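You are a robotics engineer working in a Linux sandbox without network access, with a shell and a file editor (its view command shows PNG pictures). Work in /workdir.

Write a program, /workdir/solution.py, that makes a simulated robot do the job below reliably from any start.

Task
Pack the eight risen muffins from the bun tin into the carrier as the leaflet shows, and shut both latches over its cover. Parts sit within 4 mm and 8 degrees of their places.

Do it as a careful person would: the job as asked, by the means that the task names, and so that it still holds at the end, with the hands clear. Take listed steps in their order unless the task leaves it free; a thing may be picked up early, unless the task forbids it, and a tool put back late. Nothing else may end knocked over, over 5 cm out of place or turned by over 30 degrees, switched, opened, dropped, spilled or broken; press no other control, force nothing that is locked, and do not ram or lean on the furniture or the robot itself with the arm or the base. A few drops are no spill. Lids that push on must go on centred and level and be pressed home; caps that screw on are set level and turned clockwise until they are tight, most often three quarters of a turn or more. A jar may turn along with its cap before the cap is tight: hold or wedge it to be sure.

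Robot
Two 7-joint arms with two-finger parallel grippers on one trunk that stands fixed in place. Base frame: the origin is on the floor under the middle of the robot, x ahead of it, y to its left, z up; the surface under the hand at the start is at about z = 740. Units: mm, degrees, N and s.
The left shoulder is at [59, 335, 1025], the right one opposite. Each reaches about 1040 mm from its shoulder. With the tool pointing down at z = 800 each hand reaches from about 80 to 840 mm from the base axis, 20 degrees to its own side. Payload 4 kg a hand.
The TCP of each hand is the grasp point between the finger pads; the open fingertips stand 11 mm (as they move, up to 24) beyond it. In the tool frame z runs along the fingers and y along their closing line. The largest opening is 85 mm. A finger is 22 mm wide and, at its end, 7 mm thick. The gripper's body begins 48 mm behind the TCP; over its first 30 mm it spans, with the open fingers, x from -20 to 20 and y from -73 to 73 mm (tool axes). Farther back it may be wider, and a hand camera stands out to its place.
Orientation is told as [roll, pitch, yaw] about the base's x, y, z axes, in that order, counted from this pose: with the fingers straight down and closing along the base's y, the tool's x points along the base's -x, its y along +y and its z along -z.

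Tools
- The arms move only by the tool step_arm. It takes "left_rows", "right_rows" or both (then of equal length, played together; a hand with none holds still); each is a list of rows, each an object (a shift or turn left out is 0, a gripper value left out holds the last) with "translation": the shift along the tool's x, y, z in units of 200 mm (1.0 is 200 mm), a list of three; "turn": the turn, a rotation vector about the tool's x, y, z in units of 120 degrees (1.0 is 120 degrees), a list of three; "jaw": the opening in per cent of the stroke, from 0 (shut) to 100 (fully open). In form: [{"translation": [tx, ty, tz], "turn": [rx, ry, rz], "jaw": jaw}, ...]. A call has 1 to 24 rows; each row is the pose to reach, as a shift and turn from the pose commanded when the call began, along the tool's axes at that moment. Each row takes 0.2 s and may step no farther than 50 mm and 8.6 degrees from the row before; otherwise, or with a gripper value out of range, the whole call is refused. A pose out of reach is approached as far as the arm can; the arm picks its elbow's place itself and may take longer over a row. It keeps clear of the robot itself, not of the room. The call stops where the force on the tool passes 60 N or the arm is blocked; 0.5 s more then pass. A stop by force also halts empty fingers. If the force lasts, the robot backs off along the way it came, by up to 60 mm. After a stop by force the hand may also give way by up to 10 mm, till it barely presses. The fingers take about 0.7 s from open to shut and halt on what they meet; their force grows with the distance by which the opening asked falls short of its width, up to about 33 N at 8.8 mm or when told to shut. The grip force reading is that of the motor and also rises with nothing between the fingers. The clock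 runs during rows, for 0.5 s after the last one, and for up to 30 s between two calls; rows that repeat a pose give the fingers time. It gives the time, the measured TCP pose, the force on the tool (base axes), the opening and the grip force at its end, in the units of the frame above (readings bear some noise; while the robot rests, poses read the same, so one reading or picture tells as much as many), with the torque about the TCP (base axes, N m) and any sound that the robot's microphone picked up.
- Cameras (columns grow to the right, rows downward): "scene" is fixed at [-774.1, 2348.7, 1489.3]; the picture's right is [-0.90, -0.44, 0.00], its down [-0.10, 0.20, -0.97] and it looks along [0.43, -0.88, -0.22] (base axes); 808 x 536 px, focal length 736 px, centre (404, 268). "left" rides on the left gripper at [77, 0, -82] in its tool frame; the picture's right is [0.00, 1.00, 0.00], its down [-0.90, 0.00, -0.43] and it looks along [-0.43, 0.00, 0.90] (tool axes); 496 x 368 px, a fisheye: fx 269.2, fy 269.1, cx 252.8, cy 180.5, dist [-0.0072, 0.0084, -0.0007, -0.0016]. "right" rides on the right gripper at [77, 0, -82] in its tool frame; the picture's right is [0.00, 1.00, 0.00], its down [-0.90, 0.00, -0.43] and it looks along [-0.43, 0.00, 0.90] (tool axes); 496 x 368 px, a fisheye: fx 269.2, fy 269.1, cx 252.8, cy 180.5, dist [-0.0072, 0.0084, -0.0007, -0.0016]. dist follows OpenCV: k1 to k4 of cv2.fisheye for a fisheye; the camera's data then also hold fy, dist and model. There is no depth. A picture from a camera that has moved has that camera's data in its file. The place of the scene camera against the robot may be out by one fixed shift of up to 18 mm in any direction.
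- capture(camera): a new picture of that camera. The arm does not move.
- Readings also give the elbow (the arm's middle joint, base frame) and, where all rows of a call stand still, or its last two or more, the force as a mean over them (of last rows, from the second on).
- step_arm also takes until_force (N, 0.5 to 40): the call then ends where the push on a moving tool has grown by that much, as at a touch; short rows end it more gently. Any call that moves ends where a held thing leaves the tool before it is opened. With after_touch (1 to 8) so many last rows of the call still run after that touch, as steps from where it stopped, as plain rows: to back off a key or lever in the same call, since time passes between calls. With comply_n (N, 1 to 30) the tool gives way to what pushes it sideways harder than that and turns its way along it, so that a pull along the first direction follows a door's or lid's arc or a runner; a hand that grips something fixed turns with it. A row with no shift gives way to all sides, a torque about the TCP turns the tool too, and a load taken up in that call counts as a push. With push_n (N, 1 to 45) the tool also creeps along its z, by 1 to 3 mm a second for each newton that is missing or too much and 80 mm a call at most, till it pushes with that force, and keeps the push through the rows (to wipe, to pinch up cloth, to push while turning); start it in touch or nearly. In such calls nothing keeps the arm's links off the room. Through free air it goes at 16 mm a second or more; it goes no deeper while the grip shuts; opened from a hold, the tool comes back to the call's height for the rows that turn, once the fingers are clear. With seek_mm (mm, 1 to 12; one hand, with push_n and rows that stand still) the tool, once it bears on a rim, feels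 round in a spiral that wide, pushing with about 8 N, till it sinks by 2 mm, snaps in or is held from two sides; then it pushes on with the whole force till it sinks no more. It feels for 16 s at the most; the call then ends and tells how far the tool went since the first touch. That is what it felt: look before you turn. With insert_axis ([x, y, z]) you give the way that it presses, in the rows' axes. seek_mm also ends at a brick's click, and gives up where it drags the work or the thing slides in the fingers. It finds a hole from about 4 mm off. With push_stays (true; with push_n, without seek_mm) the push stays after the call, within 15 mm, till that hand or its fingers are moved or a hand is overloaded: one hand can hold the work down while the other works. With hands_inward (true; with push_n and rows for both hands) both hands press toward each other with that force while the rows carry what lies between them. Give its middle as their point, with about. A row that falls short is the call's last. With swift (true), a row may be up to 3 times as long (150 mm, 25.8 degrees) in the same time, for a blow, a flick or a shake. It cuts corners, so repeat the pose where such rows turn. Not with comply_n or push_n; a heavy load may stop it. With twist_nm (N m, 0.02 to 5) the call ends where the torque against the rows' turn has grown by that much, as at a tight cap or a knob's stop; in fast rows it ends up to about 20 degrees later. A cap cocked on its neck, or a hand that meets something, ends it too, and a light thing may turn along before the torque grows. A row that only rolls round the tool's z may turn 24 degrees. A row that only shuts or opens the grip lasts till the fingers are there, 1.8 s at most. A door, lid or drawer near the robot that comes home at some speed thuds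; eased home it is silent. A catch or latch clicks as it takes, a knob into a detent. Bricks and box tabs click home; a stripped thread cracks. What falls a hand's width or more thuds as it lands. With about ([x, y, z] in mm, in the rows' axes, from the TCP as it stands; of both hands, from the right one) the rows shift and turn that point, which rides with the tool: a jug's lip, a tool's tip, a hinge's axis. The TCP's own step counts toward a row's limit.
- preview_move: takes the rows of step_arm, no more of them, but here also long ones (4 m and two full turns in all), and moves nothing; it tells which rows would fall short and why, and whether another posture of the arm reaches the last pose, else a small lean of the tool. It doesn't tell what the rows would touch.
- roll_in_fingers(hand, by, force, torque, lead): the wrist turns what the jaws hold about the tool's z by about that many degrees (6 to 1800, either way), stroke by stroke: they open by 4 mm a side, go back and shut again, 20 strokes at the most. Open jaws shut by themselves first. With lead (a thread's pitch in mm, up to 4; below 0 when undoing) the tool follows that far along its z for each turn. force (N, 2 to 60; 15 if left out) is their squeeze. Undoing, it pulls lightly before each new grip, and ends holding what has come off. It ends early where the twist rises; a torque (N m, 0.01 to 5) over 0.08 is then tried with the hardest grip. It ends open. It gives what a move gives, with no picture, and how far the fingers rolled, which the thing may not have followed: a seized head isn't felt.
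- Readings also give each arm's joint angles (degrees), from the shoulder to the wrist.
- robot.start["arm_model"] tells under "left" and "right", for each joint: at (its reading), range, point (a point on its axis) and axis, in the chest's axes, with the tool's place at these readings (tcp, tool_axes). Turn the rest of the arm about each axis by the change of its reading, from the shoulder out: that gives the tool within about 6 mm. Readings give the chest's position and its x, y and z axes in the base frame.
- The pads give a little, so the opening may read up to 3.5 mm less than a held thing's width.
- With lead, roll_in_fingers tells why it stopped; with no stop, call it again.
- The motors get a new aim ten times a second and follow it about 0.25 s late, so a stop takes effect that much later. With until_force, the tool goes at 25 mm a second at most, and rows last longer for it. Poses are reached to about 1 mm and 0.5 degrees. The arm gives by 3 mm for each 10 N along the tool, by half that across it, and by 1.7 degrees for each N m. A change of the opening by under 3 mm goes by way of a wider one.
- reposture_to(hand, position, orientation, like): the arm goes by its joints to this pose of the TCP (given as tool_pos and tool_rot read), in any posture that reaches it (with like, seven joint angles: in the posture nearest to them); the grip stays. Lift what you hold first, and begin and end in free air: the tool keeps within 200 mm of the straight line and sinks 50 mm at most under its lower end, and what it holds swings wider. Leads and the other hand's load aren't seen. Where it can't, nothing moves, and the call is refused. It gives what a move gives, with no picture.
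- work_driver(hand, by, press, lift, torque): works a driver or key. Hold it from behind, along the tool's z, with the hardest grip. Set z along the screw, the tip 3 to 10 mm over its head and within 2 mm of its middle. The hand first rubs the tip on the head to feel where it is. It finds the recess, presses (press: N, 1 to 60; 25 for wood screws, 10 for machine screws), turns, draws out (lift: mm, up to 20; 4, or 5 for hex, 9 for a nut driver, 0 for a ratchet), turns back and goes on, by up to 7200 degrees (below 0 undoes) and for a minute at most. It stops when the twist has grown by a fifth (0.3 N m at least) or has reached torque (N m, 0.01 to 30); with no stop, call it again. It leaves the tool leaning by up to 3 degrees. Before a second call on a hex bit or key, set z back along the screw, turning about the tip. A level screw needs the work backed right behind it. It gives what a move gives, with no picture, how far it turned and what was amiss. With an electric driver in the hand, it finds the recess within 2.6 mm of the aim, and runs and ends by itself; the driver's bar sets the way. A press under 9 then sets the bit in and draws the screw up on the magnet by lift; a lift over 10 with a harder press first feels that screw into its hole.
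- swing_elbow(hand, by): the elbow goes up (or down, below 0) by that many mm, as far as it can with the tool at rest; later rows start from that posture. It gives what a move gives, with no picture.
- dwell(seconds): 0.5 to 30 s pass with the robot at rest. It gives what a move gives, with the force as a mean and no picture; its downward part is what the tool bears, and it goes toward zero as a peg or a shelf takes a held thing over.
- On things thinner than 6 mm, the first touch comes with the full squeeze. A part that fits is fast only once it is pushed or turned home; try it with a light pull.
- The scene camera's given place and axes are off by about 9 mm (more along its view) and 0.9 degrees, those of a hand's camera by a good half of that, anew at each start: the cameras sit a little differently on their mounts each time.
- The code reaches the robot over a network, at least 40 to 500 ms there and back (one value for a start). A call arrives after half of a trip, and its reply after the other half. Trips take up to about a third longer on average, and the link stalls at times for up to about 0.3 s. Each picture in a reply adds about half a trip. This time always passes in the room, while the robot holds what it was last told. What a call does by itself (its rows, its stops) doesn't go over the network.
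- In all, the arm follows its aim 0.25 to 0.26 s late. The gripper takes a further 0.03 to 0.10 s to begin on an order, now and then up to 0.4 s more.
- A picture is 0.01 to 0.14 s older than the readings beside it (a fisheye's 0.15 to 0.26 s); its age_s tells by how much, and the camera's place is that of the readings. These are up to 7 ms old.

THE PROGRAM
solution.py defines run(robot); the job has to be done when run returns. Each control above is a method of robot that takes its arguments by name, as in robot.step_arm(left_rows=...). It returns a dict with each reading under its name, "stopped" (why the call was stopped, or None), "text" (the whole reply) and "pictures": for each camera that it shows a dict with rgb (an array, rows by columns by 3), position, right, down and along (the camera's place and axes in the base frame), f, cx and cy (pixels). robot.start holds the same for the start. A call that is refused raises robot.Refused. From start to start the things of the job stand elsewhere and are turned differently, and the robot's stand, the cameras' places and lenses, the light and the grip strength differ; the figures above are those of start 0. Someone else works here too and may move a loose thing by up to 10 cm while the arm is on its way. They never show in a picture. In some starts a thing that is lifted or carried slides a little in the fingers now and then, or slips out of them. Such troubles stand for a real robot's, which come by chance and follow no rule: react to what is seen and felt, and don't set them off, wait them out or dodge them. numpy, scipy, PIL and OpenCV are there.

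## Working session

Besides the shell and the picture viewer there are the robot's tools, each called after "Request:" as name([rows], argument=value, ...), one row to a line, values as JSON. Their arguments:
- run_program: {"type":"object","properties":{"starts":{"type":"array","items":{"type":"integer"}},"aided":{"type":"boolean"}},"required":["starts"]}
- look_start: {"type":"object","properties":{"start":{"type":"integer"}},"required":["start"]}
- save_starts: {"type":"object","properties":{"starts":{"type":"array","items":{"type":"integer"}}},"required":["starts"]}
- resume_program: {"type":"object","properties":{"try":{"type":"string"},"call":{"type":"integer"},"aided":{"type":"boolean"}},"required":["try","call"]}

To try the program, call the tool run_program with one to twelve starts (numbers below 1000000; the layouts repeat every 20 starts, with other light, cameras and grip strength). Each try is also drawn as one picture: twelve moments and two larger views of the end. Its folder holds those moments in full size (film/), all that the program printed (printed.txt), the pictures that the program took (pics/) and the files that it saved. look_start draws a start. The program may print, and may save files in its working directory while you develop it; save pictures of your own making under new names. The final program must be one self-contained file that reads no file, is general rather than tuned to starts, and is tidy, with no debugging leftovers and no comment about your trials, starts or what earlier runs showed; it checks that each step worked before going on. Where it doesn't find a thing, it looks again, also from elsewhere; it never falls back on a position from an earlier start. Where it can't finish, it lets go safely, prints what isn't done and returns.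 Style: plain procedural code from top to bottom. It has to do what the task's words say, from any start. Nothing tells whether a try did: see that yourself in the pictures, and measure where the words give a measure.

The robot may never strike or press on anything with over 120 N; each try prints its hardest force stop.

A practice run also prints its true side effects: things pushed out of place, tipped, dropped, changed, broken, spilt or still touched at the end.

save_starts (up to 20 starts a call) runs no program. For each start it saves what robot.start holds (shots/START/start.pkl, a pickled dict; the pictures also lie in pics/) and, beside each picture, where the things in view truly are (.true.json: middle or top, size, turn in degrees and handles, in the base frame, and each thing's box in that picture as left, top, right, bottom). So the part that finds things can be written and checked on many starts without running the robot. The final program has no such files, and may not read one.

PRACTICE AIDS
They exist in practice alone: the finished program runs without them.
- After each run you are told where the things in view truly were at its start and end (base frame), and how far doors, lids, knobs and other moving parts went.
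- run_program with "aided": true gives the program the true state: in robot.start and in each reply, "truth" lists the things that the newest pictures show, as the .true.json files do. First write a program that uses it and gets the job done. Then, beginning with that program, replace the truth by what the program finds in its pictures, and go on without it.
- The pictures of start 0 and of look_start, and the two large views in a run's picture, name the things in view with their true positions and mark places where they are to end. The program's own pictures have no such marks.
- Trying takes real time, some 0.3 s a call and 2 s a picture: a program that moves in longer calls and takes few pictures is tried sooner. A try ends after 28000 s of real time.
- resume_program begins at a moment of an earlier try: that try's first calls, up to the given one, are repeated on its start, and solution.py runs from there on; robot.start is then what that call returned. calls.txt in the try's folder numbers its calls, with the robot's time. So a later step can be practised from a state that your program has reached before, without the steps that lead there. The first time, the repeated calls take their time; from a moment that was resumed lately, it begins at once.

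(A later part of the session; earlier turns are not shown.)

```bash
cd /workdir && cat src/head.py src/vision.py
```

```text
"""Pack eight risen muffins into the two-deck carrier, put its cover on and shut both latches.

The right hand does all the work and finds everything with its own camera.
A tool pose is (x, y, z, roll, pitch, yaw). The pose of a thing is the middle of its foot,
its yaw, and its tilts about x and y. Millimetres and degrees throughout.
"""
import itertools
import types

import cv2
import numpy as np
from scipy.optimize import least_squares
from scipy.spatial.transform import Rotation

TABLE = 740.0
UP = np.array([0.0, 0.0, 1.0])
SHOULDER = np.array([59.0, -335.0, 1025.0])
CAMERA = np.array([77.0, 0.0, -82.0])
COLOURS = ('yellow', 'red', 'pink', 'green')
DECKS = {'flat deck': 3.5, 'legged deck': 50.0}  # height of the plate

S = types.SimpleNamespace()  # what is known of the robot and the room


# ---------------------------------------------------------------- geometry

def wrap(angle, period=360.0):
    return (angle + period / 2) % period - period / 2


def raised(pose, dz):
    return pose + [0, 0, dz, 0, 0, 0]


def rot(pose):
    """Axes of the tool at a tool pose, as columns."""
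    return Rotation.from_euler('xyz', pose[3:], degrees=True).as_matrix() * [-1, 1, -1]


def turned(q):
    """Axes of a thing at its pose, as columns."""
    return cv2.Rodrigues(np.radians([q[4], q[5], 0.0]))[0] @ cv2.Rodrigues(np.radians([0.0, 0.0, q[3]]))[0]


def put(points, q):
    return np.asarray(points) @ turned(q).T + q[:3]


def frame(place, axes):
    return np.block([[axes, place[:3, None]], [np.zeros(3), 1]])


def thing_pose(matrix):
    normal = matrix[:3, 2]
    tilt = np.cross(UP, normal) / np.sinc(np.arccos(min(normal[2], 1)) / np.pi)
    level = cv2.Rodrigues(tilt)[0].T @ matrix[:3, :3]
    return np.r_[matrix[:3, 3], np.degrees([np.arctan2(level[1, 0], level[0, 0]), *tilt[:2]])]


def tool_pose(matrix, near):
    """The tool pose of a frame, its yaw counted within half a turn of a nearby pose."""
    angles = Rotation.from_matrix(matrix[:3, :3] * [-1, 1, -1]).as_euler('xyz', degrees=True)
    return np.r_[matrix[:3, 3], near[3:] + wrap(angles - near[3:])]


def around(q, distance):
    return q[0] - distance, q[0] + distance, q[1] - distance, q[1] + distance


def apart(a, b):
    return np.hypot(a[0] - b[0], a[1] - b[1])


def slab(half_u, half_v, corner, *heights):
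    a = np.radians([90 * k + d for k in range(4) for d in (0.01, 22.5, 45, 67.5, 89.99)])
    u = np.sign(np.cos(a)) * (half_u - corner) + corner * np.cos(a)
    v = np.sign(np.sin(a)) * (half_v - corner) + corner * np.sin(a)
    return np.vstack([np.c_[u, v, np.full(len(a), z)] for z in heights])


def lathe(*profile):
    a = np.radians(np.arange(0, 360, 10))
    return np.vstack([np.c_[r * np.cos(a), r * np.sin(a), np.full(len(a), z)] for r, z in profile])


def fingertip(gap):
    """How far the fingertips stand beyond the TCP."""
    return np.interp(gap, [0, 13, 34, 53, 59, 85], [23.9, 24.3, 23.1, 20.3, 19.2, 10.9])


# ---------------------------------------------------------------- camera and colours

def camera(view, mount=None):
    """Place and axes of the hand camera, corrected by the error of its mount."""
    mount = S.mount if mount is None else mount
    return view['position'] + mount[:3] @ view['axes'], cv2.Rodrigues(np.radians(mount[3:]))[0] @ view['axes']


def project(view, points, mount=None):
    centre, axes = camera(view, mount)
    q = (points - centre) @ axes.T
    r = np.hypot(q[..., 0], q[..., 1]) + 1e-9
    t = np.minimum(np.arctan2(r, q[..., 2]), 1.4)
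    s = t * np.polyval([*view['dist'][::-1], 1], t * t) / r
    return np.stack([view['cx'] + view['f'] * s * q[..., 0], view['cy'] + view['fy'] * s * q[..., 1]], -1)


def sample(image, pixels):
    pixels = pixels.astype(np.float32)
    return cv2.remap(image, pixels[..., 0], pixels[..., 1], cv2.INTER_LINEAR)


def without(view, points, grow=3):
    """The view with all that lies behind the hull of these points marked as not seen."""
    points = np.vstack([points, (points[::3, None] + points[::4]).reshape(-1, 3) / 2])
    hull, seen = cv2.convexHull(project(view, points).astype(np.int32)), view['seen'].copy()
    cv2.fillConvexPoly(seen, hull, 0)
    cv2.polylines(seen, [hull], True, 0, 2 * grow)
    return dict(view, seen=seen)


def make_view(picture, pose, gap):
    u, _, vt = np.linalg.svd(np.array([picture['right'], picture['down'], picture['along']]))
    view = dict(picture, axes=u @ vt, position=np.array(picture['position'], float), pose=pose, masks={},
                rgb=picture['rgb'].astype(np.float32), seen=np.zeros(picture['rgb'].shape[:2], np.float32))
    view['seen'][4:-30, 8:-8] = 1
    end = fingertip(gap)
    for side in (-1, 1):
        for xs, ys, zs in (((-12, 12), (gap / 2, gap / 2 + 8), (end - 40, end)),
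                           ((-14, 14), (gap / 2, gap / 2 + 22), (end - 65, end - 37)),
                           ((-20, 20), (15, gap / 4 + 52), (-78, end - 60))):
            box = np.array([[x, side * y, z] for x in xs for y in ys for z in zs])
            view = without(view, pose[:3] + box @ rot(pose).T)
    return view


def balance(views):
    """Gains that bring the wooden table, the warmer half of what is seen, to a fixed colour in any light."""
    pixels = np.concatenate([view['rgb'][20:200:3, 100:400:3].reshape(-1, 3) for view in views]) + 1
    warmth = np.log(pixels[:, 0] / pixels[:, 2])
    wood = np.abs(warmth - np.percentile(warmth, 75)) < 0.2
    return (np.array([170, 135, 88]) / np.median(pixels[wood], 0)).astype(np.float32)


def is_colour(rgb, colour):
    r, g, b = np.moveaxis(rgb * S.gain + 2, -1, 0)
    warm, cold = np.log(r / g), np.log(b / g)
    if colour == 'teal':
        return (warm < -0.25) & (cold > -0.4) & (cold < 0.15) & (g > 15)
    if colour == 'green':
        return (warm < 0.06) & (cold < -0.55) & (g > 30)
    if colour == 'yellow':
        return (warm > 0.07) & (warm < 0.55) & (cold < -0.8) & (g > 40)
    if colour == 'red':
        return (warm > 0.8) & (cold < 0.1) & (r > 50)
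    if colour == 'pink':
        return (warm > 0.34) & (warm < 0.85) & (cold > np.clip(0.35 - warm, -0.27, -0.1)) & (r > 60)
    if colour == 'wood':
        return (warm > 0.12) & (warm < 0.45) & (cold > -0.75) & (cold < -0.27)
    if colour == 'grey':
        return (warm > -0.4) & (warm < 0.15) & (cold > -0.2) & (g < 130)
    return (np.abs(warm - 0.02) < 0.15) & (cold > -0.27) & (cold < 0.05) & (g > 70)


def mask(view, colour):
    if colour not in view['masks']:
        view['masks'][colour] = np.float32(is_colour(cv2.GaussianBlur(view['rgb'], (3, 3), 0.7), colour))
    return view['masks'][colour]


def share(views, colour, points):
    """How much of what is seen at these points has the colour; None if they are out of sight."""
    pixels = [project(view, points[None]) for view in views]
    seen = [sample(view['seen'], at) for view, at in zip(views, pixels)]
    if np.sum(seen) < len(points) / 2:
        return None
    return np.sum([w * sample(mask(view, colour), at) for view, at, w in zip(views, pixels, seen)]) / np.sum(seen)


# ---------------------------------------------------------------- coarse search by templates

def layers(name, u, v):
    """Template of a thing, seen from above: (colour, height, where it is, where it is not, weight)."""
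    if name == 'leaflet':
        v, foot = np.abs(v), (u > 0) & (u < 40)
        return [('white', 3, foot & (v < 205), (u < 0) & (u > -20) & (v < 205), 0.6),
                ('white', 3, foot & (v < 205) & (v > 150), foot & (v > 222) & (v < 260), 0.4)]
    u, v = np.abs(u), np.abs(v)
    square, r = np.maximum(u, v), np.hypot(u, v)
    if name == 'base':
        return [('teal', 14, (square > 82) & (square < 93) & (r < 122), (square > 99) & (square < 111), 0.75),
                ('white', 15, (u > 106) & (u < 127) & (v < 17), (v > 106) & (v < 127) & (u < 17), 0.25)]
    if name in DECKS:
        return [('white', DECKS[name], (square < 75) & (square > 62), (square > 81) & (square < 92), 0.7),
                ('teal', DECKS[name] + 24, r < 7, (r > 16) & (r < 30), 0.3)]
    if name == 'cover':
        return [('teal', 118, (u < 45) & (v < 6), ((u > 53) | (v > 13)) & (u < 66) & (v < 28), 1.0)]
    if name == 'tin':
        return [('grey', 14, (square > 98) & (square < 111), (square > 120) & (square < 133), 1.0)]
    return [(name, 25, r < 22, (r > 31) & (r < 38), 1.0)]


TEMPLATES = {  # half the width, the size of a cell, the yaws to try
    'leaflet': (270, 5, range(-24, 25, 3)), 'tin': (190, 5, range(0, 90, 3)),
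    'base': (160, 3, range(0, 180, 3)), 'cover': (72, 3, range(0, 180, 3)),
    **dict.fromkeys(DECKS, (132, 3, range(0, 90, 3))), **dict.fromkeys(COLOURS, (39, 3, [0]))}


def chart(views, colour, grid, z):
    """Map of a colour on a level plane: 1 where it is seen, -1 where it is not, 0 where unknown."""
    points = np.dstack([grid, np.full(grid.shape[:2], z)])
    total, weight = np.zeros(grid.shape[:2], np.float32), np.full(grid.shape[:2], 0.003, np.float32)
    for view in views:
        pixels, ray = project(view, points), points - camera(view)[0]
        w = sample(view['seen'], pixels) * np.float32(ray[..., 2] ** 2 / np.sum(ray * ray, -1)) ** 3
        total += w * (2 * sample(mask(view, colour), pixels) - 1)
        weight += w
    return total / weight


def search(name, views, area, foot=TABLE, least=0.64):
    """Poses, best first, at which a thing's template matches in an area (x0, x1, y0, y1)."""
    half, cell, yaws = TEMPLATES[name]
    half //= cell
    xs, ys = (np.arange(a - half * cell, b + (half + 1) * cell, cell) for a, b in (area[:2], area[2:]))
    grid = np.stack(np.meshgrid(xs, ys), -1)
    x, y = np.meshgrid(*[np.arange(-half, half + 1) * cell] * 2)
    charts = [chart(views, colour, grid, foot + z) for colour, z, *_ in layers(name, x, y)]
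    scores = []
    for a in np.radians(yaws):
        parts = layers(name, x * np.cos(a) + y * np.sin(a), y * np.cos(a) - x * np.sin(a))
        kernels = [np.float32(w / 2 * (on / on.sum() - off / off.sum())) for _, _, on, off, w in parts]
        scores.append(sum(cv2.matchTemplate(found, kernel, cv2.TM_CCORR) for found, kernel in zip(charts, kernels)))
    best, turn, grid = np.max(scores, 0), np.argmax(scores, 0), grid[half:-half, half:-half]
    matches = []
    while best.max() > least:
        i = np.unravel_index(best.argmax(), best.shape)
        S.scores.append(best[i])  #dev
        matches.append(np.array([*grid[i], foot, yaws[turn[i]], 0.0, 0.0]))
        best[np.linalg.norm(grid - grid[i], axis=-1) < (45 if name in COLOURS else 140)] = -2
    return matches


def table_end(views):
    """The y at which the table ends on the right, against the wall."""
    ys = np.arange(-1200, -500, 5)
    wood = chart(views, 'wood', np.stack(np.meshgrid(np.arange(300, 800, 10), ys), -1), TABLE)
    return ys[np.cumsum(wood.mean(1)).argmin()]


def is_sunken(views, q):
    """A sunken muffin has a dark crater where a risen one has its dome."""
    middle, ring = put(lathe((2, 22), (5, 22)), q), put(lathe((19, 23), (21, 23)), q)
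    ratios = []
    for view in views:
        pixels = [project(view, points[None]) for points in (middle, ring)]
        if min(sample(view['seen'], at).mean() for at in pixels) > 0.7:
            ratios.append(np.divide(*[np.median(sample(view['rgb'], at).max(-1)) + 1 for at in pixels]))
    S.ratio = ratios  #dev
    return bool(ratios) and np.median(ratios) < 0.7


# ---------------------------------------------------------------- fine fit of outlines

OUTLINES = {  # colour, and the points whose hull is seen in that colour
    'base': ('teal', np.vstack([slab(94.8, 94.8, 20, 0, 15.5), slab(86, 86, 8, 23)])),
    'flat deck': ('white', slab(77.75, 77.75, 6, 0, 3.5)),
    'legged deck': ('white', slab(77.75, 77.75, 6, 48, 50)),
    'cover': ('teal', slab(47.2, 7.4, 1, 90, 121)),
    **{colour: (colour, lathe((26.7, 22), (24, 26), (18, 30), (8, 33))) for colour in COLOURS}}


def edges(view, name, q, reach):
    """Look for the outline within reach (pixels) of where the pose puts it.

    Gives the points of the shape, the pixels found for them, their normals, and all its points in sight."""
    colour, shape = OUTLINES[name]
    rays = put(shape, q) - camera(view)[0]
    plane = np.linalg.svd(rays.mean(0)[None])[2]
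    flat = np.float32(1000 * (rays @ plane[1:].T) / (rays @ plane[:1].T))
    hull = cv2.convexHull(flat, returnPoints=False).ravel()
    a, b = shape[hull], shape[np.roll(hull, -1)]
    length = np.linalg.norm(b - a, axis=1) + 1e-9
    ends = np.cumsum(length)
    at = np.arange(0.5, ends[-1], 3.0 if ends[-1] > 300 else 1.5)
    k = np.searchsorted(ends, at)
    along = (b - a)[k] / length[k, None]
    points = b[k] - along * (ends[k] - at)[:, None]
    pixels = project(view, put(points, q))
    tangent = project(view, put(points + 0.1 * along, q)) - pixels
    tangent /= np.linalg.norm(tangent, axis=1)[:, None] + 1e-9
    normal = tangent[:, ::-1] * [1, -1]
    normal *= np.sign(np.sum(normal * (pixels - project(view, put(shape.mean(0), q))), 1))[:, None]
    if name == 'cover':  # the handle is an arch
        points[:, 2] = np.maximum(points[:, 2], 111 * (np.abs(points[:, 0]) < 36))
        pixels = project(view, put(points, q))
    steps = np.arange(-reach - 2.5, reach + 2.6, 0.5)
    across = pixels[:, None] + normal[:, None] * steps[:, None]
    profile = sum(sample(view['rgb'], across + shift * tangent[:, None]) for shift in (-1, 0, 1)) / 3
    slope = cv2.GaussianBlur(np.linalg.norm((profile[:, :-2] - profile[:, 2:]) * S.gain, axis=-1), (5, 1), 1.0)
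    inside = is_colour(profile, colour)
    hazy = 0.3 if colour == 'white' else 0.0  # through the cover, what lies beyond a deck looks white too
    merit = inside[:, :-10] * np.where(inside[:, 10:], hazy, 1.0) * slope[:, 4:-4]
    rows, best = np.arange(len(points)), merit.argmax(1) + 4
    before, peak, after = (slope[rows, best + d] for d in (-1, 0, 1))
    offset = steps[best + 1] + 0.25 * (before - after) / np.minimum(before - 2 * peak + after, -1e-6)
    in_sight = sample(view['seen'], across)[rows, np.where(merit.max(1) > 0, best + 1, len(steps) // 2)] > 0.99
    good = in_sight & (merit.max(1) > 4) & (peak >= before) & (peak >= after)
    return points[good], (pixels + normal * offset[:, None])[good], normal[good], points[in_sight]


def fit(name, q, views, slack, reaches=(9, 5, 3, 2), calibrate=False):
    """Fit a pose to the outlines in the views; gives it with the share of the visible outline that matches.

    Slack tells how freely each of its six values may change. To calibrate, the camera's mount is fitted too."""
    q0, mount0 = np.array(q, float), S.mount
    slack = np.diag(slack) if np.ndim(slack) == 1 else slack
    give = np.r_[slack, 0 * slack][:, slack.any(0)]
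    if calibrate:
        give = np.c_[give, np.diag([0, 0, 0, 0, 0, 0, 5, 5, 5, 0.6, 0.6, 0.6])[:, 6:]]

    def unpack(x):
        return np.split(np.r_[q0, mount0] + give @ x, 2)

    def misses(x):
        q, mount = unpack(x)
        gaps = [np.sum((project(view, put(points, q), mount) - pixels) * normal, 1)
                for view, (points, pixels, normal, _) in zip(views, found)]
        if name in COLOURS:  # the fringe of the paper case makes a muffin's size uncertain
            gaps = [gap - gap.sum() / (len(gap) + 3) for gap in gaps]
        return np.concatenate(gaps)

    x = np.zeros(give.shape[1])
    for reach in reaches:
        found = [edges(view, name, q, reach) for view in views]
        x = least_squares(lambda x: np.r_[reach / 10 * np.arcsinh(misses(x) * 10 / reach), x], x, max_nfev=12).x
        q, S.mount = unpack(x)
    matched = np.vstack([each[0] for each in found])[np.abs(misses(x)) < 1.5]
    in_sight = np.vstack([each[3] for each in found])
    support = len(matched) / max(len(in_sight), 30)
    if name in DECKS or name == 'base':  # a square shifted along two of its sides still matches on those
        hits, chances = (np.bincount(abs(p[:, 0]) > abs(p[:, 1]), minlength=2) for p in (matched, in_sight))
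        support = min(support, *((hits + 3) / (chances + 4)))
    return q, support


def pivoting(q, spot, turns):
    """Slack for a fit that lets a thing turn about a spot; turns are pairs of an axis and an angle."""
    return [angle * np.r_[np.radians(np.cross(axis, q[:3] - spot)), axis[2], axis[:2]] for axis, angle in turns]


def locate(name, q, views, foot=TABLE):
    """Fit a loose part as standing level on this foot or, if that matches much better, as propped up on something."""
    top = [0, 0, 26 if name in COLOURS else OUTLINES[name][1][:, 2].max()]
    spot, turn, tilt, leans = put(top, q), 5, 10, [(0, 0)]
    if name == 'cover':
        leans += [(-25, 0), (25, 0)]
    if name in COLOURS:  # a muffin's tilt shows only in several views
        turn, tilt = 0, 20 * (len(views) > 2)
        leans += [(45 * np.cos(a), 45 * np.sin(a)) for a in np.radians(range(0, 360, 60)) if tilt]
    best = fit(name, np.r_[spot[:2], foot, q[3], 0, 0], views, [10, 10, 0, turn, 0, 0], (16, 12, 7, 4, 2))
    least = max(best[1] + 0.15, 0.6)
    for lean in leans if least < 1 else []:
        axes = turned(q) @ turned([0, 0, 0, 0, *lean])
        start = thing_pose(frame(spot - axes @ top, axes))
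        slack = [*np.eye(6)[:3] * 15, *pivoting(start, spot, zip(np.eye(3), (tilt, tilt, turn)))]
        found, support = fit(name, start, views, np.array(slack).T, (30, 20, 12, 7, 4, 2))
        if support > least and found[2] > TABLE - 3:
            best, least = (found, support), support
    return best


def find(name, views, area):
    """Search an area for a part, also higher up, for it may lie on something; gives its pose and support."""
    fits = [(None, 0)]
    for lift in (0, 25, 50, 75):
        for q in search(name, views, area, TABLE + lift, 0.3 if name in COLOURS else 0.5)[:2]:
            fits.append(locate(name, q, views))
            if fits[-1][1] > 0.7:
                return fits[-1]
    return max(fits, key=lambda each: each[1])
```

```bash
cd /workdir && cat src/motion.py
```

```text
# ---------------------------------------------------------------- reach and room

SOLIDS = {  # upright blocks: half length, half width, the radius that rounds them out, height
    'base': [(75, 75, 20, 23), (131, 22, 0, 22)], 'tin': [(114, 114, 0, 16)], 'leaflet': [(100, 212, 0, 268)],
    'flat deck': [(78, 78, 0, 12), (0, 0, 8, 32)], 'legged deck': [(78, 78, 0, 58), (0, 0, 8, 78)],
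    'cover': [(94, 94, 0, 90), (47, 8, 0, 122)],
    **dict.fromkeys(COLOURS + ('sunken',), [(0, 0, 27, 26), (0, 0, 20, 33)])}
NEAR, FAR = 272.0, 702.0  # how far the wrist can be from the shoulder
ROOMY = np.array([430.0, -100.0, 1060.0, 0.0, 10.0, -120.0])  # a tool pose at which the arm can change its posture


def wrist(pose):
    return pose[:3] - 309.5 * rot(pose)[:, 2] - SHOULDER


def bearing(vector):
    return np.degrees(np.arctan2(vector[1], vector[0]))


def winding(pose):
    """About where the last joint stands at this pose."""
    return 150 + pose[5] - bearing(wrist(pose))


def reachable(pose, twist=140):
    return NEAR <= np.linalg.norm(wrist(pose)) <= FAR and abs(winding(pose)) < twist


def hand_balls(gap):
    """The hand as balls (x, y, z, radius) in the tool frame."""
    end = fingertip(gap)
    balls = [(0, 0, -100, 42), (0, 0, -155, 45), (0, 0, -230, 48), (0, 0, -310, 55)]
    balls += [(77, 0, -98, 22), (50, 0, -115, 25)]  # the camera
    for side in (-1, 1):
        balls += [(x, side * (gap / 2 + 3.5), end - z, 3.5) for x in (-7.5, 7.5) for z in (3.5, 16, 30)]
        balls += [(0, side * (gap / 2 + 11), end - 50, 14), (0, side * (gap / 4 + 33), -62, 20)]
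    return np.array(balls, float)


def hand_and_load(gap):
    """The hand, and the foot of what it holds, as balls in the tool frame."""
    if not S.held:
        return hand_balls(gap)
    a, b, r, _ = SOLIDS[S.held.name][0]
    foot = np.array([(u, v, 0, 1) for u in np.linspace(-a - r, a + r, 7) for v in np.linspace(-b - r, b + r, 7)])
    return np.vstack([hand_balls(gap), foot @ S.grasp.T * [1, 1, 1, 0]])


def from_wall(pose, balls):
    return np.min(pose[1] + balls[:, :3] @ rot(pose)[1] - balls[:, 3]) - S.wall


def within_reach(pose):
    """The pose, shifted toward or away from the shoulder as far as the arm needs, and kept off the wall."""
    w = wrist(pose)
    out = np.hypot(w[0], w[1])
    allowed = np.clip(out, np.sqrt(max(NEAR ** 2 - w[2] ** 2, 190 ** 2)), np.sqrt(FAR ** 2 - w[2] ** 2))
    pose = pose + np.r_[w[:2] * (allowed / out - 1), 0, 0, 0, 0]
    return pose + [0, max(35 - from_wall(pose, hand_and_load(85)), 0), 0, 0, 0, 0]


def outside(a, b):
    return np.hypot(np.maximum(a, 0), np.maximum(b, 0)) + np.minimum(np.maximum(a, b), 0)


def clearance(poses, balls, things):
    """For each tool pose (rows), how far the balls stay from each of the things (columns)."""
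    points = np.array([pose[:3] + balls[:, :3] @ rot(pose).T for pose in poses])
    gaps = []
    for thing in things:
        u, v, z = np.moveaxis((points - thing.q[:3]) @ turned(thing.q), -1, 0)
        if thing.name == 'leaflet':  # it leans back from its front edge
            u = u - 0.5 * z - 100
        blocks = [outside(outside(np.abs(u) - a, np.abs(v) - b) - r, z - top) for a, b, r, top in SOLIDS[thing.name]]
        gaps.append((np.min(blocks, 0) - balls[:, 3]).min(1))
    return np.array(gaps).reshape(-1, len(poses)).T


def crowding(poses, gap, things):
    """A cost for each tool pose that grows as the hand comes close to things or to the wall."""
    balls = hand_balls(gap)
    gaps = np.c_[clearance(poses, balls, things), [from_wall(pose, balls) for pose in poses]]
    wanted = np.array([30 if thing.name == 'leaflet' else 12 for thing in things] + [35])
    return np.sum(np.maximum(1 - gaps / wanted, 0) ** 2, 1) * 4


# ---------------------------------------------------------------- moving

def measured():
    pose = np.r_[S.reply['right_tool_pos'], S.reply['right_tool_rot']]
    return np.r_[pose[:3], S.aim[3:] + wrap(pose[3:] - S.aim[3:])]


def line(a, b, step=40.0):
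    count = np.ceil(max(np.linalg.norm(b[:3] - a[:3]) / step, np.abs(b[3:] - a[3:]).sum() / 8, 1))
    return list(np.linspace(a, b, int(count) + 1)[1:])


def rows_for(start, way, **more):
    axes = rot(start)
    return [{'translation': (axes.T @ (pose - start)[:3] / 200).tolist(),
             'turn': (Rotation.from_matrix(axes.T @ rot(pose)).as_rotvec(degrees=True) / 120).tolist(), **more}
            for pose in way]


def follow(way, gap=None, **guard):
    """Take the hand through these poses; false if it was stopped or fell short."""
    jaw = {} if gap is None else {'jaw': gap / 0.85}
    while way:
        start, part, way = S.aim, way[:24], way[24:]
        S.reply = S.robot.step_arm(right_rows=rows_for(start, part, **jaw), **guard)
        S.aim = part[-1]
        if S.reply['stopped'] or 'out of reach' in S.reply['text']:
            if 'as much as was asked' not in S.reply['text']: log('stop', S.reply['stopped'] or 'out of reach', measured(), S.reply['right_joint angles'], 'aim', S.aim, 'start', start, S.reply['text'][:400])  #dev
            path = np.vstack([np.linspace(a, b, 20) for a, b in zip([start] + part, part)])
            misses = np.linalg.norm(path[:, :3] - S.reply['right_tool_pos'], axis=1)
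            S.aim = path[misses.argmin()]
            if misses.min() > 4:
                S.aim = measured()
            return False
        S.error += 0.2 * (S.aim - measured() - S.error)
    return True


def move(goal, gap=None, step=40.0, rest=2, **guard):
    return follow(line(S.aim, goal, step) + [goal] * rest, gap, **guard)


def set_gap(gap):
    return follow([S.aim] * 3, gap)


def feel_to(goal, step, force):
    """Go gently to a pose, making up for the arm's steady error; false if something was touched."""
    return follow(line(S.aim, goal + S.error, step), until_force=force)


def straighten():
    """Bring the arm, where it is, into an easy posture with the elbow up; false if there is no room for that."""
    pose = within_reach(S.aim)
    easy = np.array([bearing(wrist(pose)) - 30, 30, -40, 90, 20, 65, winding(pose)])
    before = np.r_[S.reply['right_joint angles'], S.reply['time_s']]  #dev
    try:
        S.reply = S.robot.reposture_to(hand='right', position=pose[:3].tolist(),
                                       orientation=wrap(pose[3:]).tolist(), like=easy.tolist())
    except S.robot.Refused:
        log('stop: straighten refused', pose, before.round())  #dev
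        return False
    if S.reply['time_s'] - before[7] > 4: log('straighten', before.round(), np.r_[S.reply['right_joint angles'], S.reply['time_s']].round())  #dev
    S.aim, S.error = pose, np.zeros(6)
    return True


def in_free_air(pose):
    """The pose, raised as far as the hand and its load need to stay well away from everything."""
    balls = hand_and_load(S.reply['right_finger_gap'])
    while pose[2] < 1130 and np.any(clearance([within_reach(pose)], balls, S.things) < 25):
        pose = raised(pose, 10)
    return pose


def route(goal):
    """Up, across and down to the goal, just high enough for the hand and its load to clear everything."""
    balls = hand_and_load(S.reply['right_finger_gap'])
    height = max(S.aim[2], goal[2], 0 if S.held else 905)
    while True:
        start, end = raised(S.aim, height - S.aim[2]), raised(goal, height - goal[2])
        across = [within_reach(pose) for pose in [start] + line(start, end, 33)]
        if height > 1130 or np.all(clearance(across, balls, S.things) > 14):
            break
        height += 8
    stops = [S.aim] + [within_reach(pose) for pose in line(S.aim, start, 25)] + across
    stops += [within_reach(pose) for pose in line(end, goal, 25)]
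    return [pose for a, b in zip(stops, stops[1:]) for pose in line(a, b, 45)]


def travel(goal, gap=None):
    """Go to a pose over everything that stands in the way; false if the load was lost."""
    for attempt in range(4):
        way = route(goal)
        arrived = follow(way + way[-1:] * (2 if S.held else 0), gap)
        if S.held and not holding():
            return False
        if arrived and (S.held or straighten() or attempt):
            return True
        move(within_reach(raised(S.aim, 40)))
        if arrived or attempt or not straighten():
            follow(route(ROOMY))
            straighten()
    raise RuntimeError('the arm cannot get through')


def holding():
    return S.reply['right_finger_gap'] > (50.3 if S.held.name in COLOURS else 10)


def look():
    return make_view(S.robot.capture(camera='right')['pictures']['right'], measured(), S.reply['right_finger_gap'])


def look_from(place, pitch, yaw):
    """Take a picture with the camera at about this place."""
    pose = np.array([*place, 0.0, pitch, yaw])
    pose[:3] -= rot(pose) @ CAMERA
    travel(in_free_air(pose), 85)
    return look()


def get_ready():
    """Park the left hand out of the way and bring the right one over the work."""
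    poses = {}
    for hand, side in (('left', -1), ('right', 1)):
        pose = np.r_[S.reply[hand + '_tool_pos'], S.reply[hand + '_tool_rot']]
        heading = bearing(pose[:3] * [1, side, 1] - SHOULDER)
        pose[5] += side * 360 * round((S.reply[hand + '_joint angles'][6] - 165 + heading - side * pose[5]) / 360)
        poses[hand] = pose
    way = [poses['left']] + line(poses['left'], np.array([260, 560, 1080, 0, 0, np.clip(poses['left'][5], 90, 300)]))
    for i in range(0, len(way) - 1, 21):
        S.reply = S.robot.step_arm(left_rows=rows_for(way[i], way[i + 1:i + 22]))
    if np.linalg.norm(S.reply['left_tool_pos'] - way[-1][:3]) > 60:
        raise RuntimeError('the left hand cannot be parked')
    S.aim = poses['right']
    move(np.array([430, -200, 1060, 0, 10, np.clip(S.aim[5], -280, -60)]), 85, rest=0)
```

```bash
cd /workdir && sed -n 1,320p src/job.py
```

```text
# ---------------------------------------------------------------- keeping track of things

STEPS = [  # the leaflet's steps: part, and its place in the base (u along the latches, v across, height)
    [('flat deck', 0, 0, 3.5)],
    [('yellow', -40, 40, 6.7), ('yellow', 40, -40, 6.7), ('red', 40, 40, 6.7), ('red', -40, -40, 6.7)],
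    [('legged deck', 0, 0, 6.7)],
    [('pink', -40, 40, 56.5), ('pink', 40, -40, 56.5), ('green', 40, 40, 56.5), ('green', -40, -40, 56.5)],
    [('cover', 0, 0, 16.0)]]
TOPS = ('legged deck', 'cover')  # the parts that go over muffins
PERIOD = {'base': 180, 'cover': 180, **dict.fromkeys(DECKS, 90)}  # turns that leave a part looking the same
SURVEY = [  # views of the table: the camera's place, and the tool's pitch and yaw
    ((480, 110, 1170), 22, -80), ((330, 170, 1170), 22, -135), ((480, -100, 1190), 18, -170),
    ((330, -330, 1200), 18, -180), ((470, -590, 1190), 18, -215), ((350, -600, 1190), 15, -260)]
ALL_ROUND = [  # views of the base: the tool's turn, the camera's height and offset, and the tool's pitch
    (-270, 290, 0, 15), (-190, 245, 60, 0), (-110, 330, 30, 15), (-30, 240, 80, 0)]
WORKSPACE = (130, 800, -900, 480)


def add(name, q, packed=False):
    S.things.append(types.SimpleNamespace(name=name, q=q, packed=packed))
    return S.things[-1]


def known(name, packed):
    return [thing for thing in S.things if thing.name == name and thing.packed == packed]


def forget(things):
    S.things = [thing for thing in S.things if not any(thing is other for other in things)]


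def base_pose():
    return known('base', True)[0].q


def within(q, thing_q, half):
    return np.abs((q[:3] - thing_q[:3]) @ turned(thing_q))[:2].max() < half


def body(thing):
    """Points whose hull holds the thing."""
    return put(np.vstack([slab(a + r, b + r, r, 0, top) for a, b, r, top in SOLIDS[thing.name][:1]]), thing.q)


def unobstructed(views, things):
    for thing in things:
        views = [without(view, body(thing)) for view in views]
    return views


def turned_like(q, name, yaw):
    """The same pose of a part, with its yaw told as near to this one as its symmetry allows."""
    return np.r_[q[:3], yaw + (wrap(q[3] - yaw, PERIOD[name]) if name in PERIOD else 0), q[4:]]


def seat(part):
    """Where a part belongs. The decks have play: legs go by their sockets, muffins by deck and base alike."""
    name, u, v, z = part
    below = [deck for deck in S.things if deck.name in DECKS and deck.packed and deck.name != name]
    q = base_pose()
    if below and name != 'cover':
        deck = turned_like(max(below, key=lambda deck: deck.q[2]).q, 'flat deck', q[3])
        q = (q + deck) / 2 if name in COLOURS else deck
    q = np.r_[q[:2], TABLE, q[3], 0, 0]
    return np.r_[put([u, v, z], q), q[3:]]


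def landmark():
    """The part of the carrier that is best seen from above."""
    return (known('legged deck', True) or known('base', True))[0]


def shift_carrier(q):
    """Note that the landmark, and with it all that is packed, stands at this pose."""
    old = landmark().q
    change = frame(q, turned(q)) @ np.linalg.inv(frame(old, turned(old)))
    for thing in S.things:
        if thing.packed:
            thing.q = thing_pose(change @ frame(thing.q, turned(thing.q)))


def landmark_views(views):
    """The views without the parts that stand over the landmark; the cover is clear."""
    mark = landmark()
    level = mark.q[2] + DECKS.get(mark.name, 0) - 20
    return unobstructed(views, [thing for thing in S.things if thing is not mark and thing.q[2] > level
                                and thing.name in COLOURS + ('legged deck',) and within(thing.q, mark.q, 95)])


def muffins_show(view):
    """Whether one of the upper muffins is seen right where it should be; glare on the cover may hide the others."""
    shares = [share([view], thing.name, put(lathe((19, 28)), thing.q))
              for thing in known('pink', True) + known('green', True)]
    log('  muffins show', np.array(shares, float).round(2).tolist())  #dev
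    return any(found is not None and found > 0.8 for found in shares)


def track_carrier(views, slack=4.0, least=0.4):
    """Bring the carrier's pose up to date; false if it is not where it was."""
    mark = landmark()
    hazy = S.held is not None and S.held.name == 'cover'
    if hazy and S.held.q[2] > mark.q[2] + DECKS[mark.name] and not any(muffins_show(view) for view in views):
        return False
    q, support = fit(mark.name, mark.q, landmark_views(views), [slack, slack, 0, slack / 2, 0, 0], (6, 4, 2))
    log('track', mark.name, (q - mark.q)[[0, 1, 3]], support)  #dev
    if support > 0.4:
        shift_carrier(q)
    return support > least or hazy


def find_carrier(views):
    """Look for the carrier, where it was or nearby."""
    if track_carrier(views):
        return True
    mark = landmark()
    for q in search(mark.name, views, around(mark.q, 150), mark.q[2], 0.35)[:1]:
        q, support = fit(mark.name, turned_like(q, mark.name, mark.q[3]), views, [10, 10, 0, 5, 0, 0])
        log('refind', q, support)  #dev
        if support > 0.2:
            shift_carrier(q)
            return track_carrier(views)
    return False


def in_tin(q):
    return any(within(q, tin.q, 100) for tin in known('tin', False))


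def ground(name, q):
    """The height at which a loose part stands if nothing props it up."""
    return TABLE + (3 if name in COLOURS and in_tin(q) else 0)


def survey(attempt):
    """Look over the whole table, from other places at each attempt, and note what stands on it."""
    shift = np.array([(0, 0, 0), (90, 90, -20), (-50, -110, -40), (100, -90, 0)][attempt % 4])
    views = [look_from(place + shift, pitch, yaw) for place, pitch, yaw in SURVEY]
    if S.gain is None:
        S.gain = balance(views)
    note_things(views)
    travel(ROOMY)
    return views


def note_things(views):
    """Note the wall, the leaflet and the tin and, once the camera is calibrated, the parts that are not packed."""
    S.wall = table_end(views)
    log('wall', S.wall)  #dev
    for name, area in (('leaflet', (480, 840, -500, 150)), ('tin', WORKSPACE)):
        for q in search(name, views, area, least=0.55)[:1]:
            forget(known(name, False))
            add(name, q)
    carrier = [thing for thing in S.things if thing.packed]
    if not carrier:
        return
    for name in ('legged deck', 'flat deck', 'cover'):
        if not known(name, True):
            alike = known('legged deck', False) if name == 'flat deck' else []
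            q, support = find(name, unobstructed(views, alike), WORKSPACE)
            log('found', name, q, support)  #dev
            if support > 0.4:
                forget(known(name, False))
                add(name, q)
    forget([thing for thing in S.things if thing.name in COLOURS + ('sunken',) and not thing.packed])
    beside = unobstructed(views, carrier)
    for colour in COLOURS:
        for q in search(colour, beside, WORKSPACE):
            add('sunken' if is_sunken(beside, q) else colour, locate(colour, q, views, ground(colour, q))[0])
        found = known(colour, True) + known(colour, False)
        if len(found) < 2:  # one may have fallen into the carrier or onto its side
            q, support = find(colour, unobstructed(views, found + known('sunken', False)), WORKSPACE)
            log('found', colour, q, support)  #dev
            if support > 0.5:
                add(colour, q)
    log('things', ' '.join('%s(%d,%d)' % (t.name[:4], *t.q[:2]) for t in S.things))  #dev


def calibrate():
    """Find the base, and from views of it all round the error of the camera's mount."""
    for attempt in range(4):
        table = survey(attempt)
        matches = search('base', table, WORKSPACE, least=0.55)
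        if not matches:
            continue
        q, views = matches[0], []
        for turn, height, offset, pitch in ALL_ROUND:
            yaw = bearing(q[:3] - SHOULDER) + turn
            views.append(look_from(put([-offset, 0, height], np.r_[q[:3], yaw, 0, 0]), pitch, yaw))
        q, support = fit('base', q, views, [10, 10, 0, 5, 0, 0], (20, 12, 6, 3, 2, 2), calibrate=True)
        log('calibrate', q, support, S.mount)  #dev
        if support > 0.65:
            q = fit('base', q, views + table, [2, 2, 0, 2, 0, 0], (6, 3, 2, 2), calibrate=True)[0]
            log('calibrate', q, S.mount)  #dev
            add('base', q, packed=True)
            note_things(table)
            return
        S.mount = np.zeros(6)
    raise RuntimeError('the base was not found')


def overview():
    """Two views of the carrier from above, side by side, with its pose brought up to date."""
    for attempt in range(4):
        q = landmark().q
        yaw = bearing(q[:3] - SHOULDER) - 180 + (0, 50, -50, 90)[attempt]
        height = max(thing.q[2] + SOLIDS[thing.name][-1][3] for thing in S.things if within(thing.q, q, 95))
        place = np.r_[q[:2], max(height + 190, 1000) + 40 * attempt, yaw, 0, 0]
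        views = [look_from(put([-30, side, 0], place), 12, yaw) for side in (-60, 60)]
        if find_carrier(views) and apart(landmark().q, q) < 25:
            if known('legged deck', True):  # the decks have some play in the base
                q, support = fit('base', base_pose(), unobstructed(views, [landmark()]), [3, 3, 0, 1, 0, 0], (6, 4, 2))
                log('base', (q - base_pose())[[0, 1, 3]], support)  #dev
                if support > 0.6:
                    known('base', True)[0].q = q
            return views
    raise RuntimeError('the carrier is lost from sight')


def inspect(parts):
    """Look which of these parts sit in their places; gives those that do not."""
    views = overview()
    missing = list(parts)
    for name in dict.fromkeys(part[0] for part in parts):
        height = seat(parts[0])[2]
        forget([thing for thing in S.things if thing.name == name and within(thing.q, base_pose(), 95)])
        for q in search(name, views, around(base_pose(), 100), height, 0.5):
            turn, tilt = 5 * (name in PERIOD), 3 * (name in DECKS)
            q, support = fit(name, q, views, [10, 10, 10, turn, tilt, tilt], (16, 9, 5, 3, 2))
            if support < 0.4 or not within(q, base_pose(), 95):
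                log('inspect rejects', name, q, support)  #dev
                continue
            if name in COLOURS:  # it may stand askew on its ring
                askew = fit(name, q, views, [20, 20, 10, 0, 15, 15], (3, 2, 2))[0]
                q = askew if np.hypot(*askew[4:]) > 8 else q
            fits = [part for part in missing if part[0] == name and sits(q, part)]
            log('inspect', name, min((turned_like(q, name, seat(p)[3]) - seat(p) for p in parts), key=lambda d: np.hypot(*d[:2])), support, bool(fits))  #dev
            add(name, np.r_[q[:2], height, q[3], 0, 0] if fits else q, packed=bool(fits))
            missing = [part for part in missing if part not in fits]
    return missing


def sits(q, part):
    place = seat(part)
    off = turned_like(q, part[0], place[3]) - place
    play, rise = (2.6, 5.5) if part[0] in COLOURS else (3.5, 3)
    return np.hypot(*off[:2]) < play and abs(off[2]) < rise and abs(off[3]) < 4 and np.hypot(*off[4:]) < 1.5


# ---------------------------------------------------------------- picking and placing

GRIPS = {  # height of the spot that is gripped, opening to approach, opening to hold, opening to let go
    'flat deck': (24, 47, 0, 45), 'legged deck': (70, 47, 0, 45), 'cover': (117, 47, 0, 45),
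    **dict.fromkeys(COLOURS, (22, 70, 48.5, 65))}
HOVERS = {  # heights over its seat: for the first look, for the last look, of the rim it has to pass, and the lowest
    'flat deck': (48, 29, 19.5, -6), 'legged deck': (55, 24, 16, -6), 'cover': (92, 20, 8, -6),
    **dict.fromkeys(COLOURS, (48, 17, 8, 1))}  # a muffin is not pressed down, for that would drag the deck along


def grip_pose(name, q, pitch, yaw, floor=0.0):
    """The tool pose that grips a part at q, tilted along with it, with the fingertips no lower than the floor."""
    pose, spot = np.r_[0, 0, 0, 0, pitch, yaw], put([0, 0, GRIPS[name][0]], q)
    axes = turned(np.r_[0, 0, 0, 0, q[4:]]) @ rot(pose)
    if name not in COLOURS:
        return tool_pose(frame(spot - 14 * axes[:, 2], axes), pose)
    pose = tool_pose(frame(spot - 10.3 * axes[:, 2], axes), pose)
    lowest = pose[2] + fingertip(53) * axes[2, 2] - 11 * abs(axes[2, 0])
    bottom = put(lathe((19.5, 0)), q)[:, 2].min()
    return raised(pose, max(max(floor + 30 * abs(axes[2, 1]), bottom + 11) - lowest, 0))


def floor_at(q):
    """How low the fingertips may go beside a muffin."""
    middle = put([0, 0, 22], q)
    return TABLE + (21.5 if within(middle, base_pose(), 95) else 17.5 if in_tin(middle) else 0)


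def awkward(pose):
    """A cost for leaning the tool, most of all sideways or toward its camera, and for winding it up."""
    return abs(pose[3]) / 10 + abs(pose[4]) / (40 if pose[4] > 0 else 20) + (winding(pose) / 200) ** 2


def plan(thing, place):
    """Choose the pitch of the tool, and its yaws for picking the thing up and for setting it down."""
    name, q = thing.name, thing.q
    others = [other for other in S.things if other is not thing]
    yaws = np.arange(-375, 90, 15.0) + (q[3] % 15 if name in PERIOD else 0)
    if name == 'cover':
        yaws = yaws[np.abs(wrap(yaws - q[3], 180)) < 1]
    best = (np.inf, None)
    for pitch in range(-15, 61, 5):
        picks = [grip_pose(name, q, pitch, yaw, floor_at(q)) for yaw in yaws]
        for yaw, pick, cost in zip(yaws, picks, crowding(picks, GRIPS[name][1], others)):
            shallow = max((put([0, 0, GRIPS[name][0]], q) - pick[:3]) @ rot(pick)[:, 2] - 16, 0)
            cost += awkward(pick) + shallow + (abs(wrap(yaw - q[3], 90)) / 60 if name in DECKS else 0)
            if cost > best[0] or not (-36 < pick[4] < 61 and reachable(pick) and reachable(raised(pick, 110))):
                continue
            period = PERIOD.get(name, 90)
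            first = (place[3] + (45 if name in COLOURS else yaw - q[3])) % period - 540
            ends = [grip_pose(name, place, pitch, turn) for turn in np.arange(first, 90, period)]
            ends = [pose for pose in ends if reachable(pose) and reachable(raised(pose, 90))]
            if not ends:
                continue
            for end, more in zip(ends, crowding([raised(pose, 15) for pose in ends], GRIPS[name][3], others)):
                total = cost + more + awkward(end) + abs(winding(end) - winding(pick)) / 300
                if total < best[0]:
                    best = (total, (pitch, yaw, end[5]))
    S.cost = best[0]  #dev
    if best[1] is None:
        raise RuntimeError(f'no grip reaches the {name}')
    return best[1]


def pick(thing, pitch, yaw):
    """Look at the thing closely and grip it; false if it is not there or the grip comes to nothing."""
    name, q = thing.name, thing.q
    _, opening, closed, _ = GRIPS[name]
    grip = grip_pose(name, q, pitch, yaw, floor_at(q))
    views = []
```

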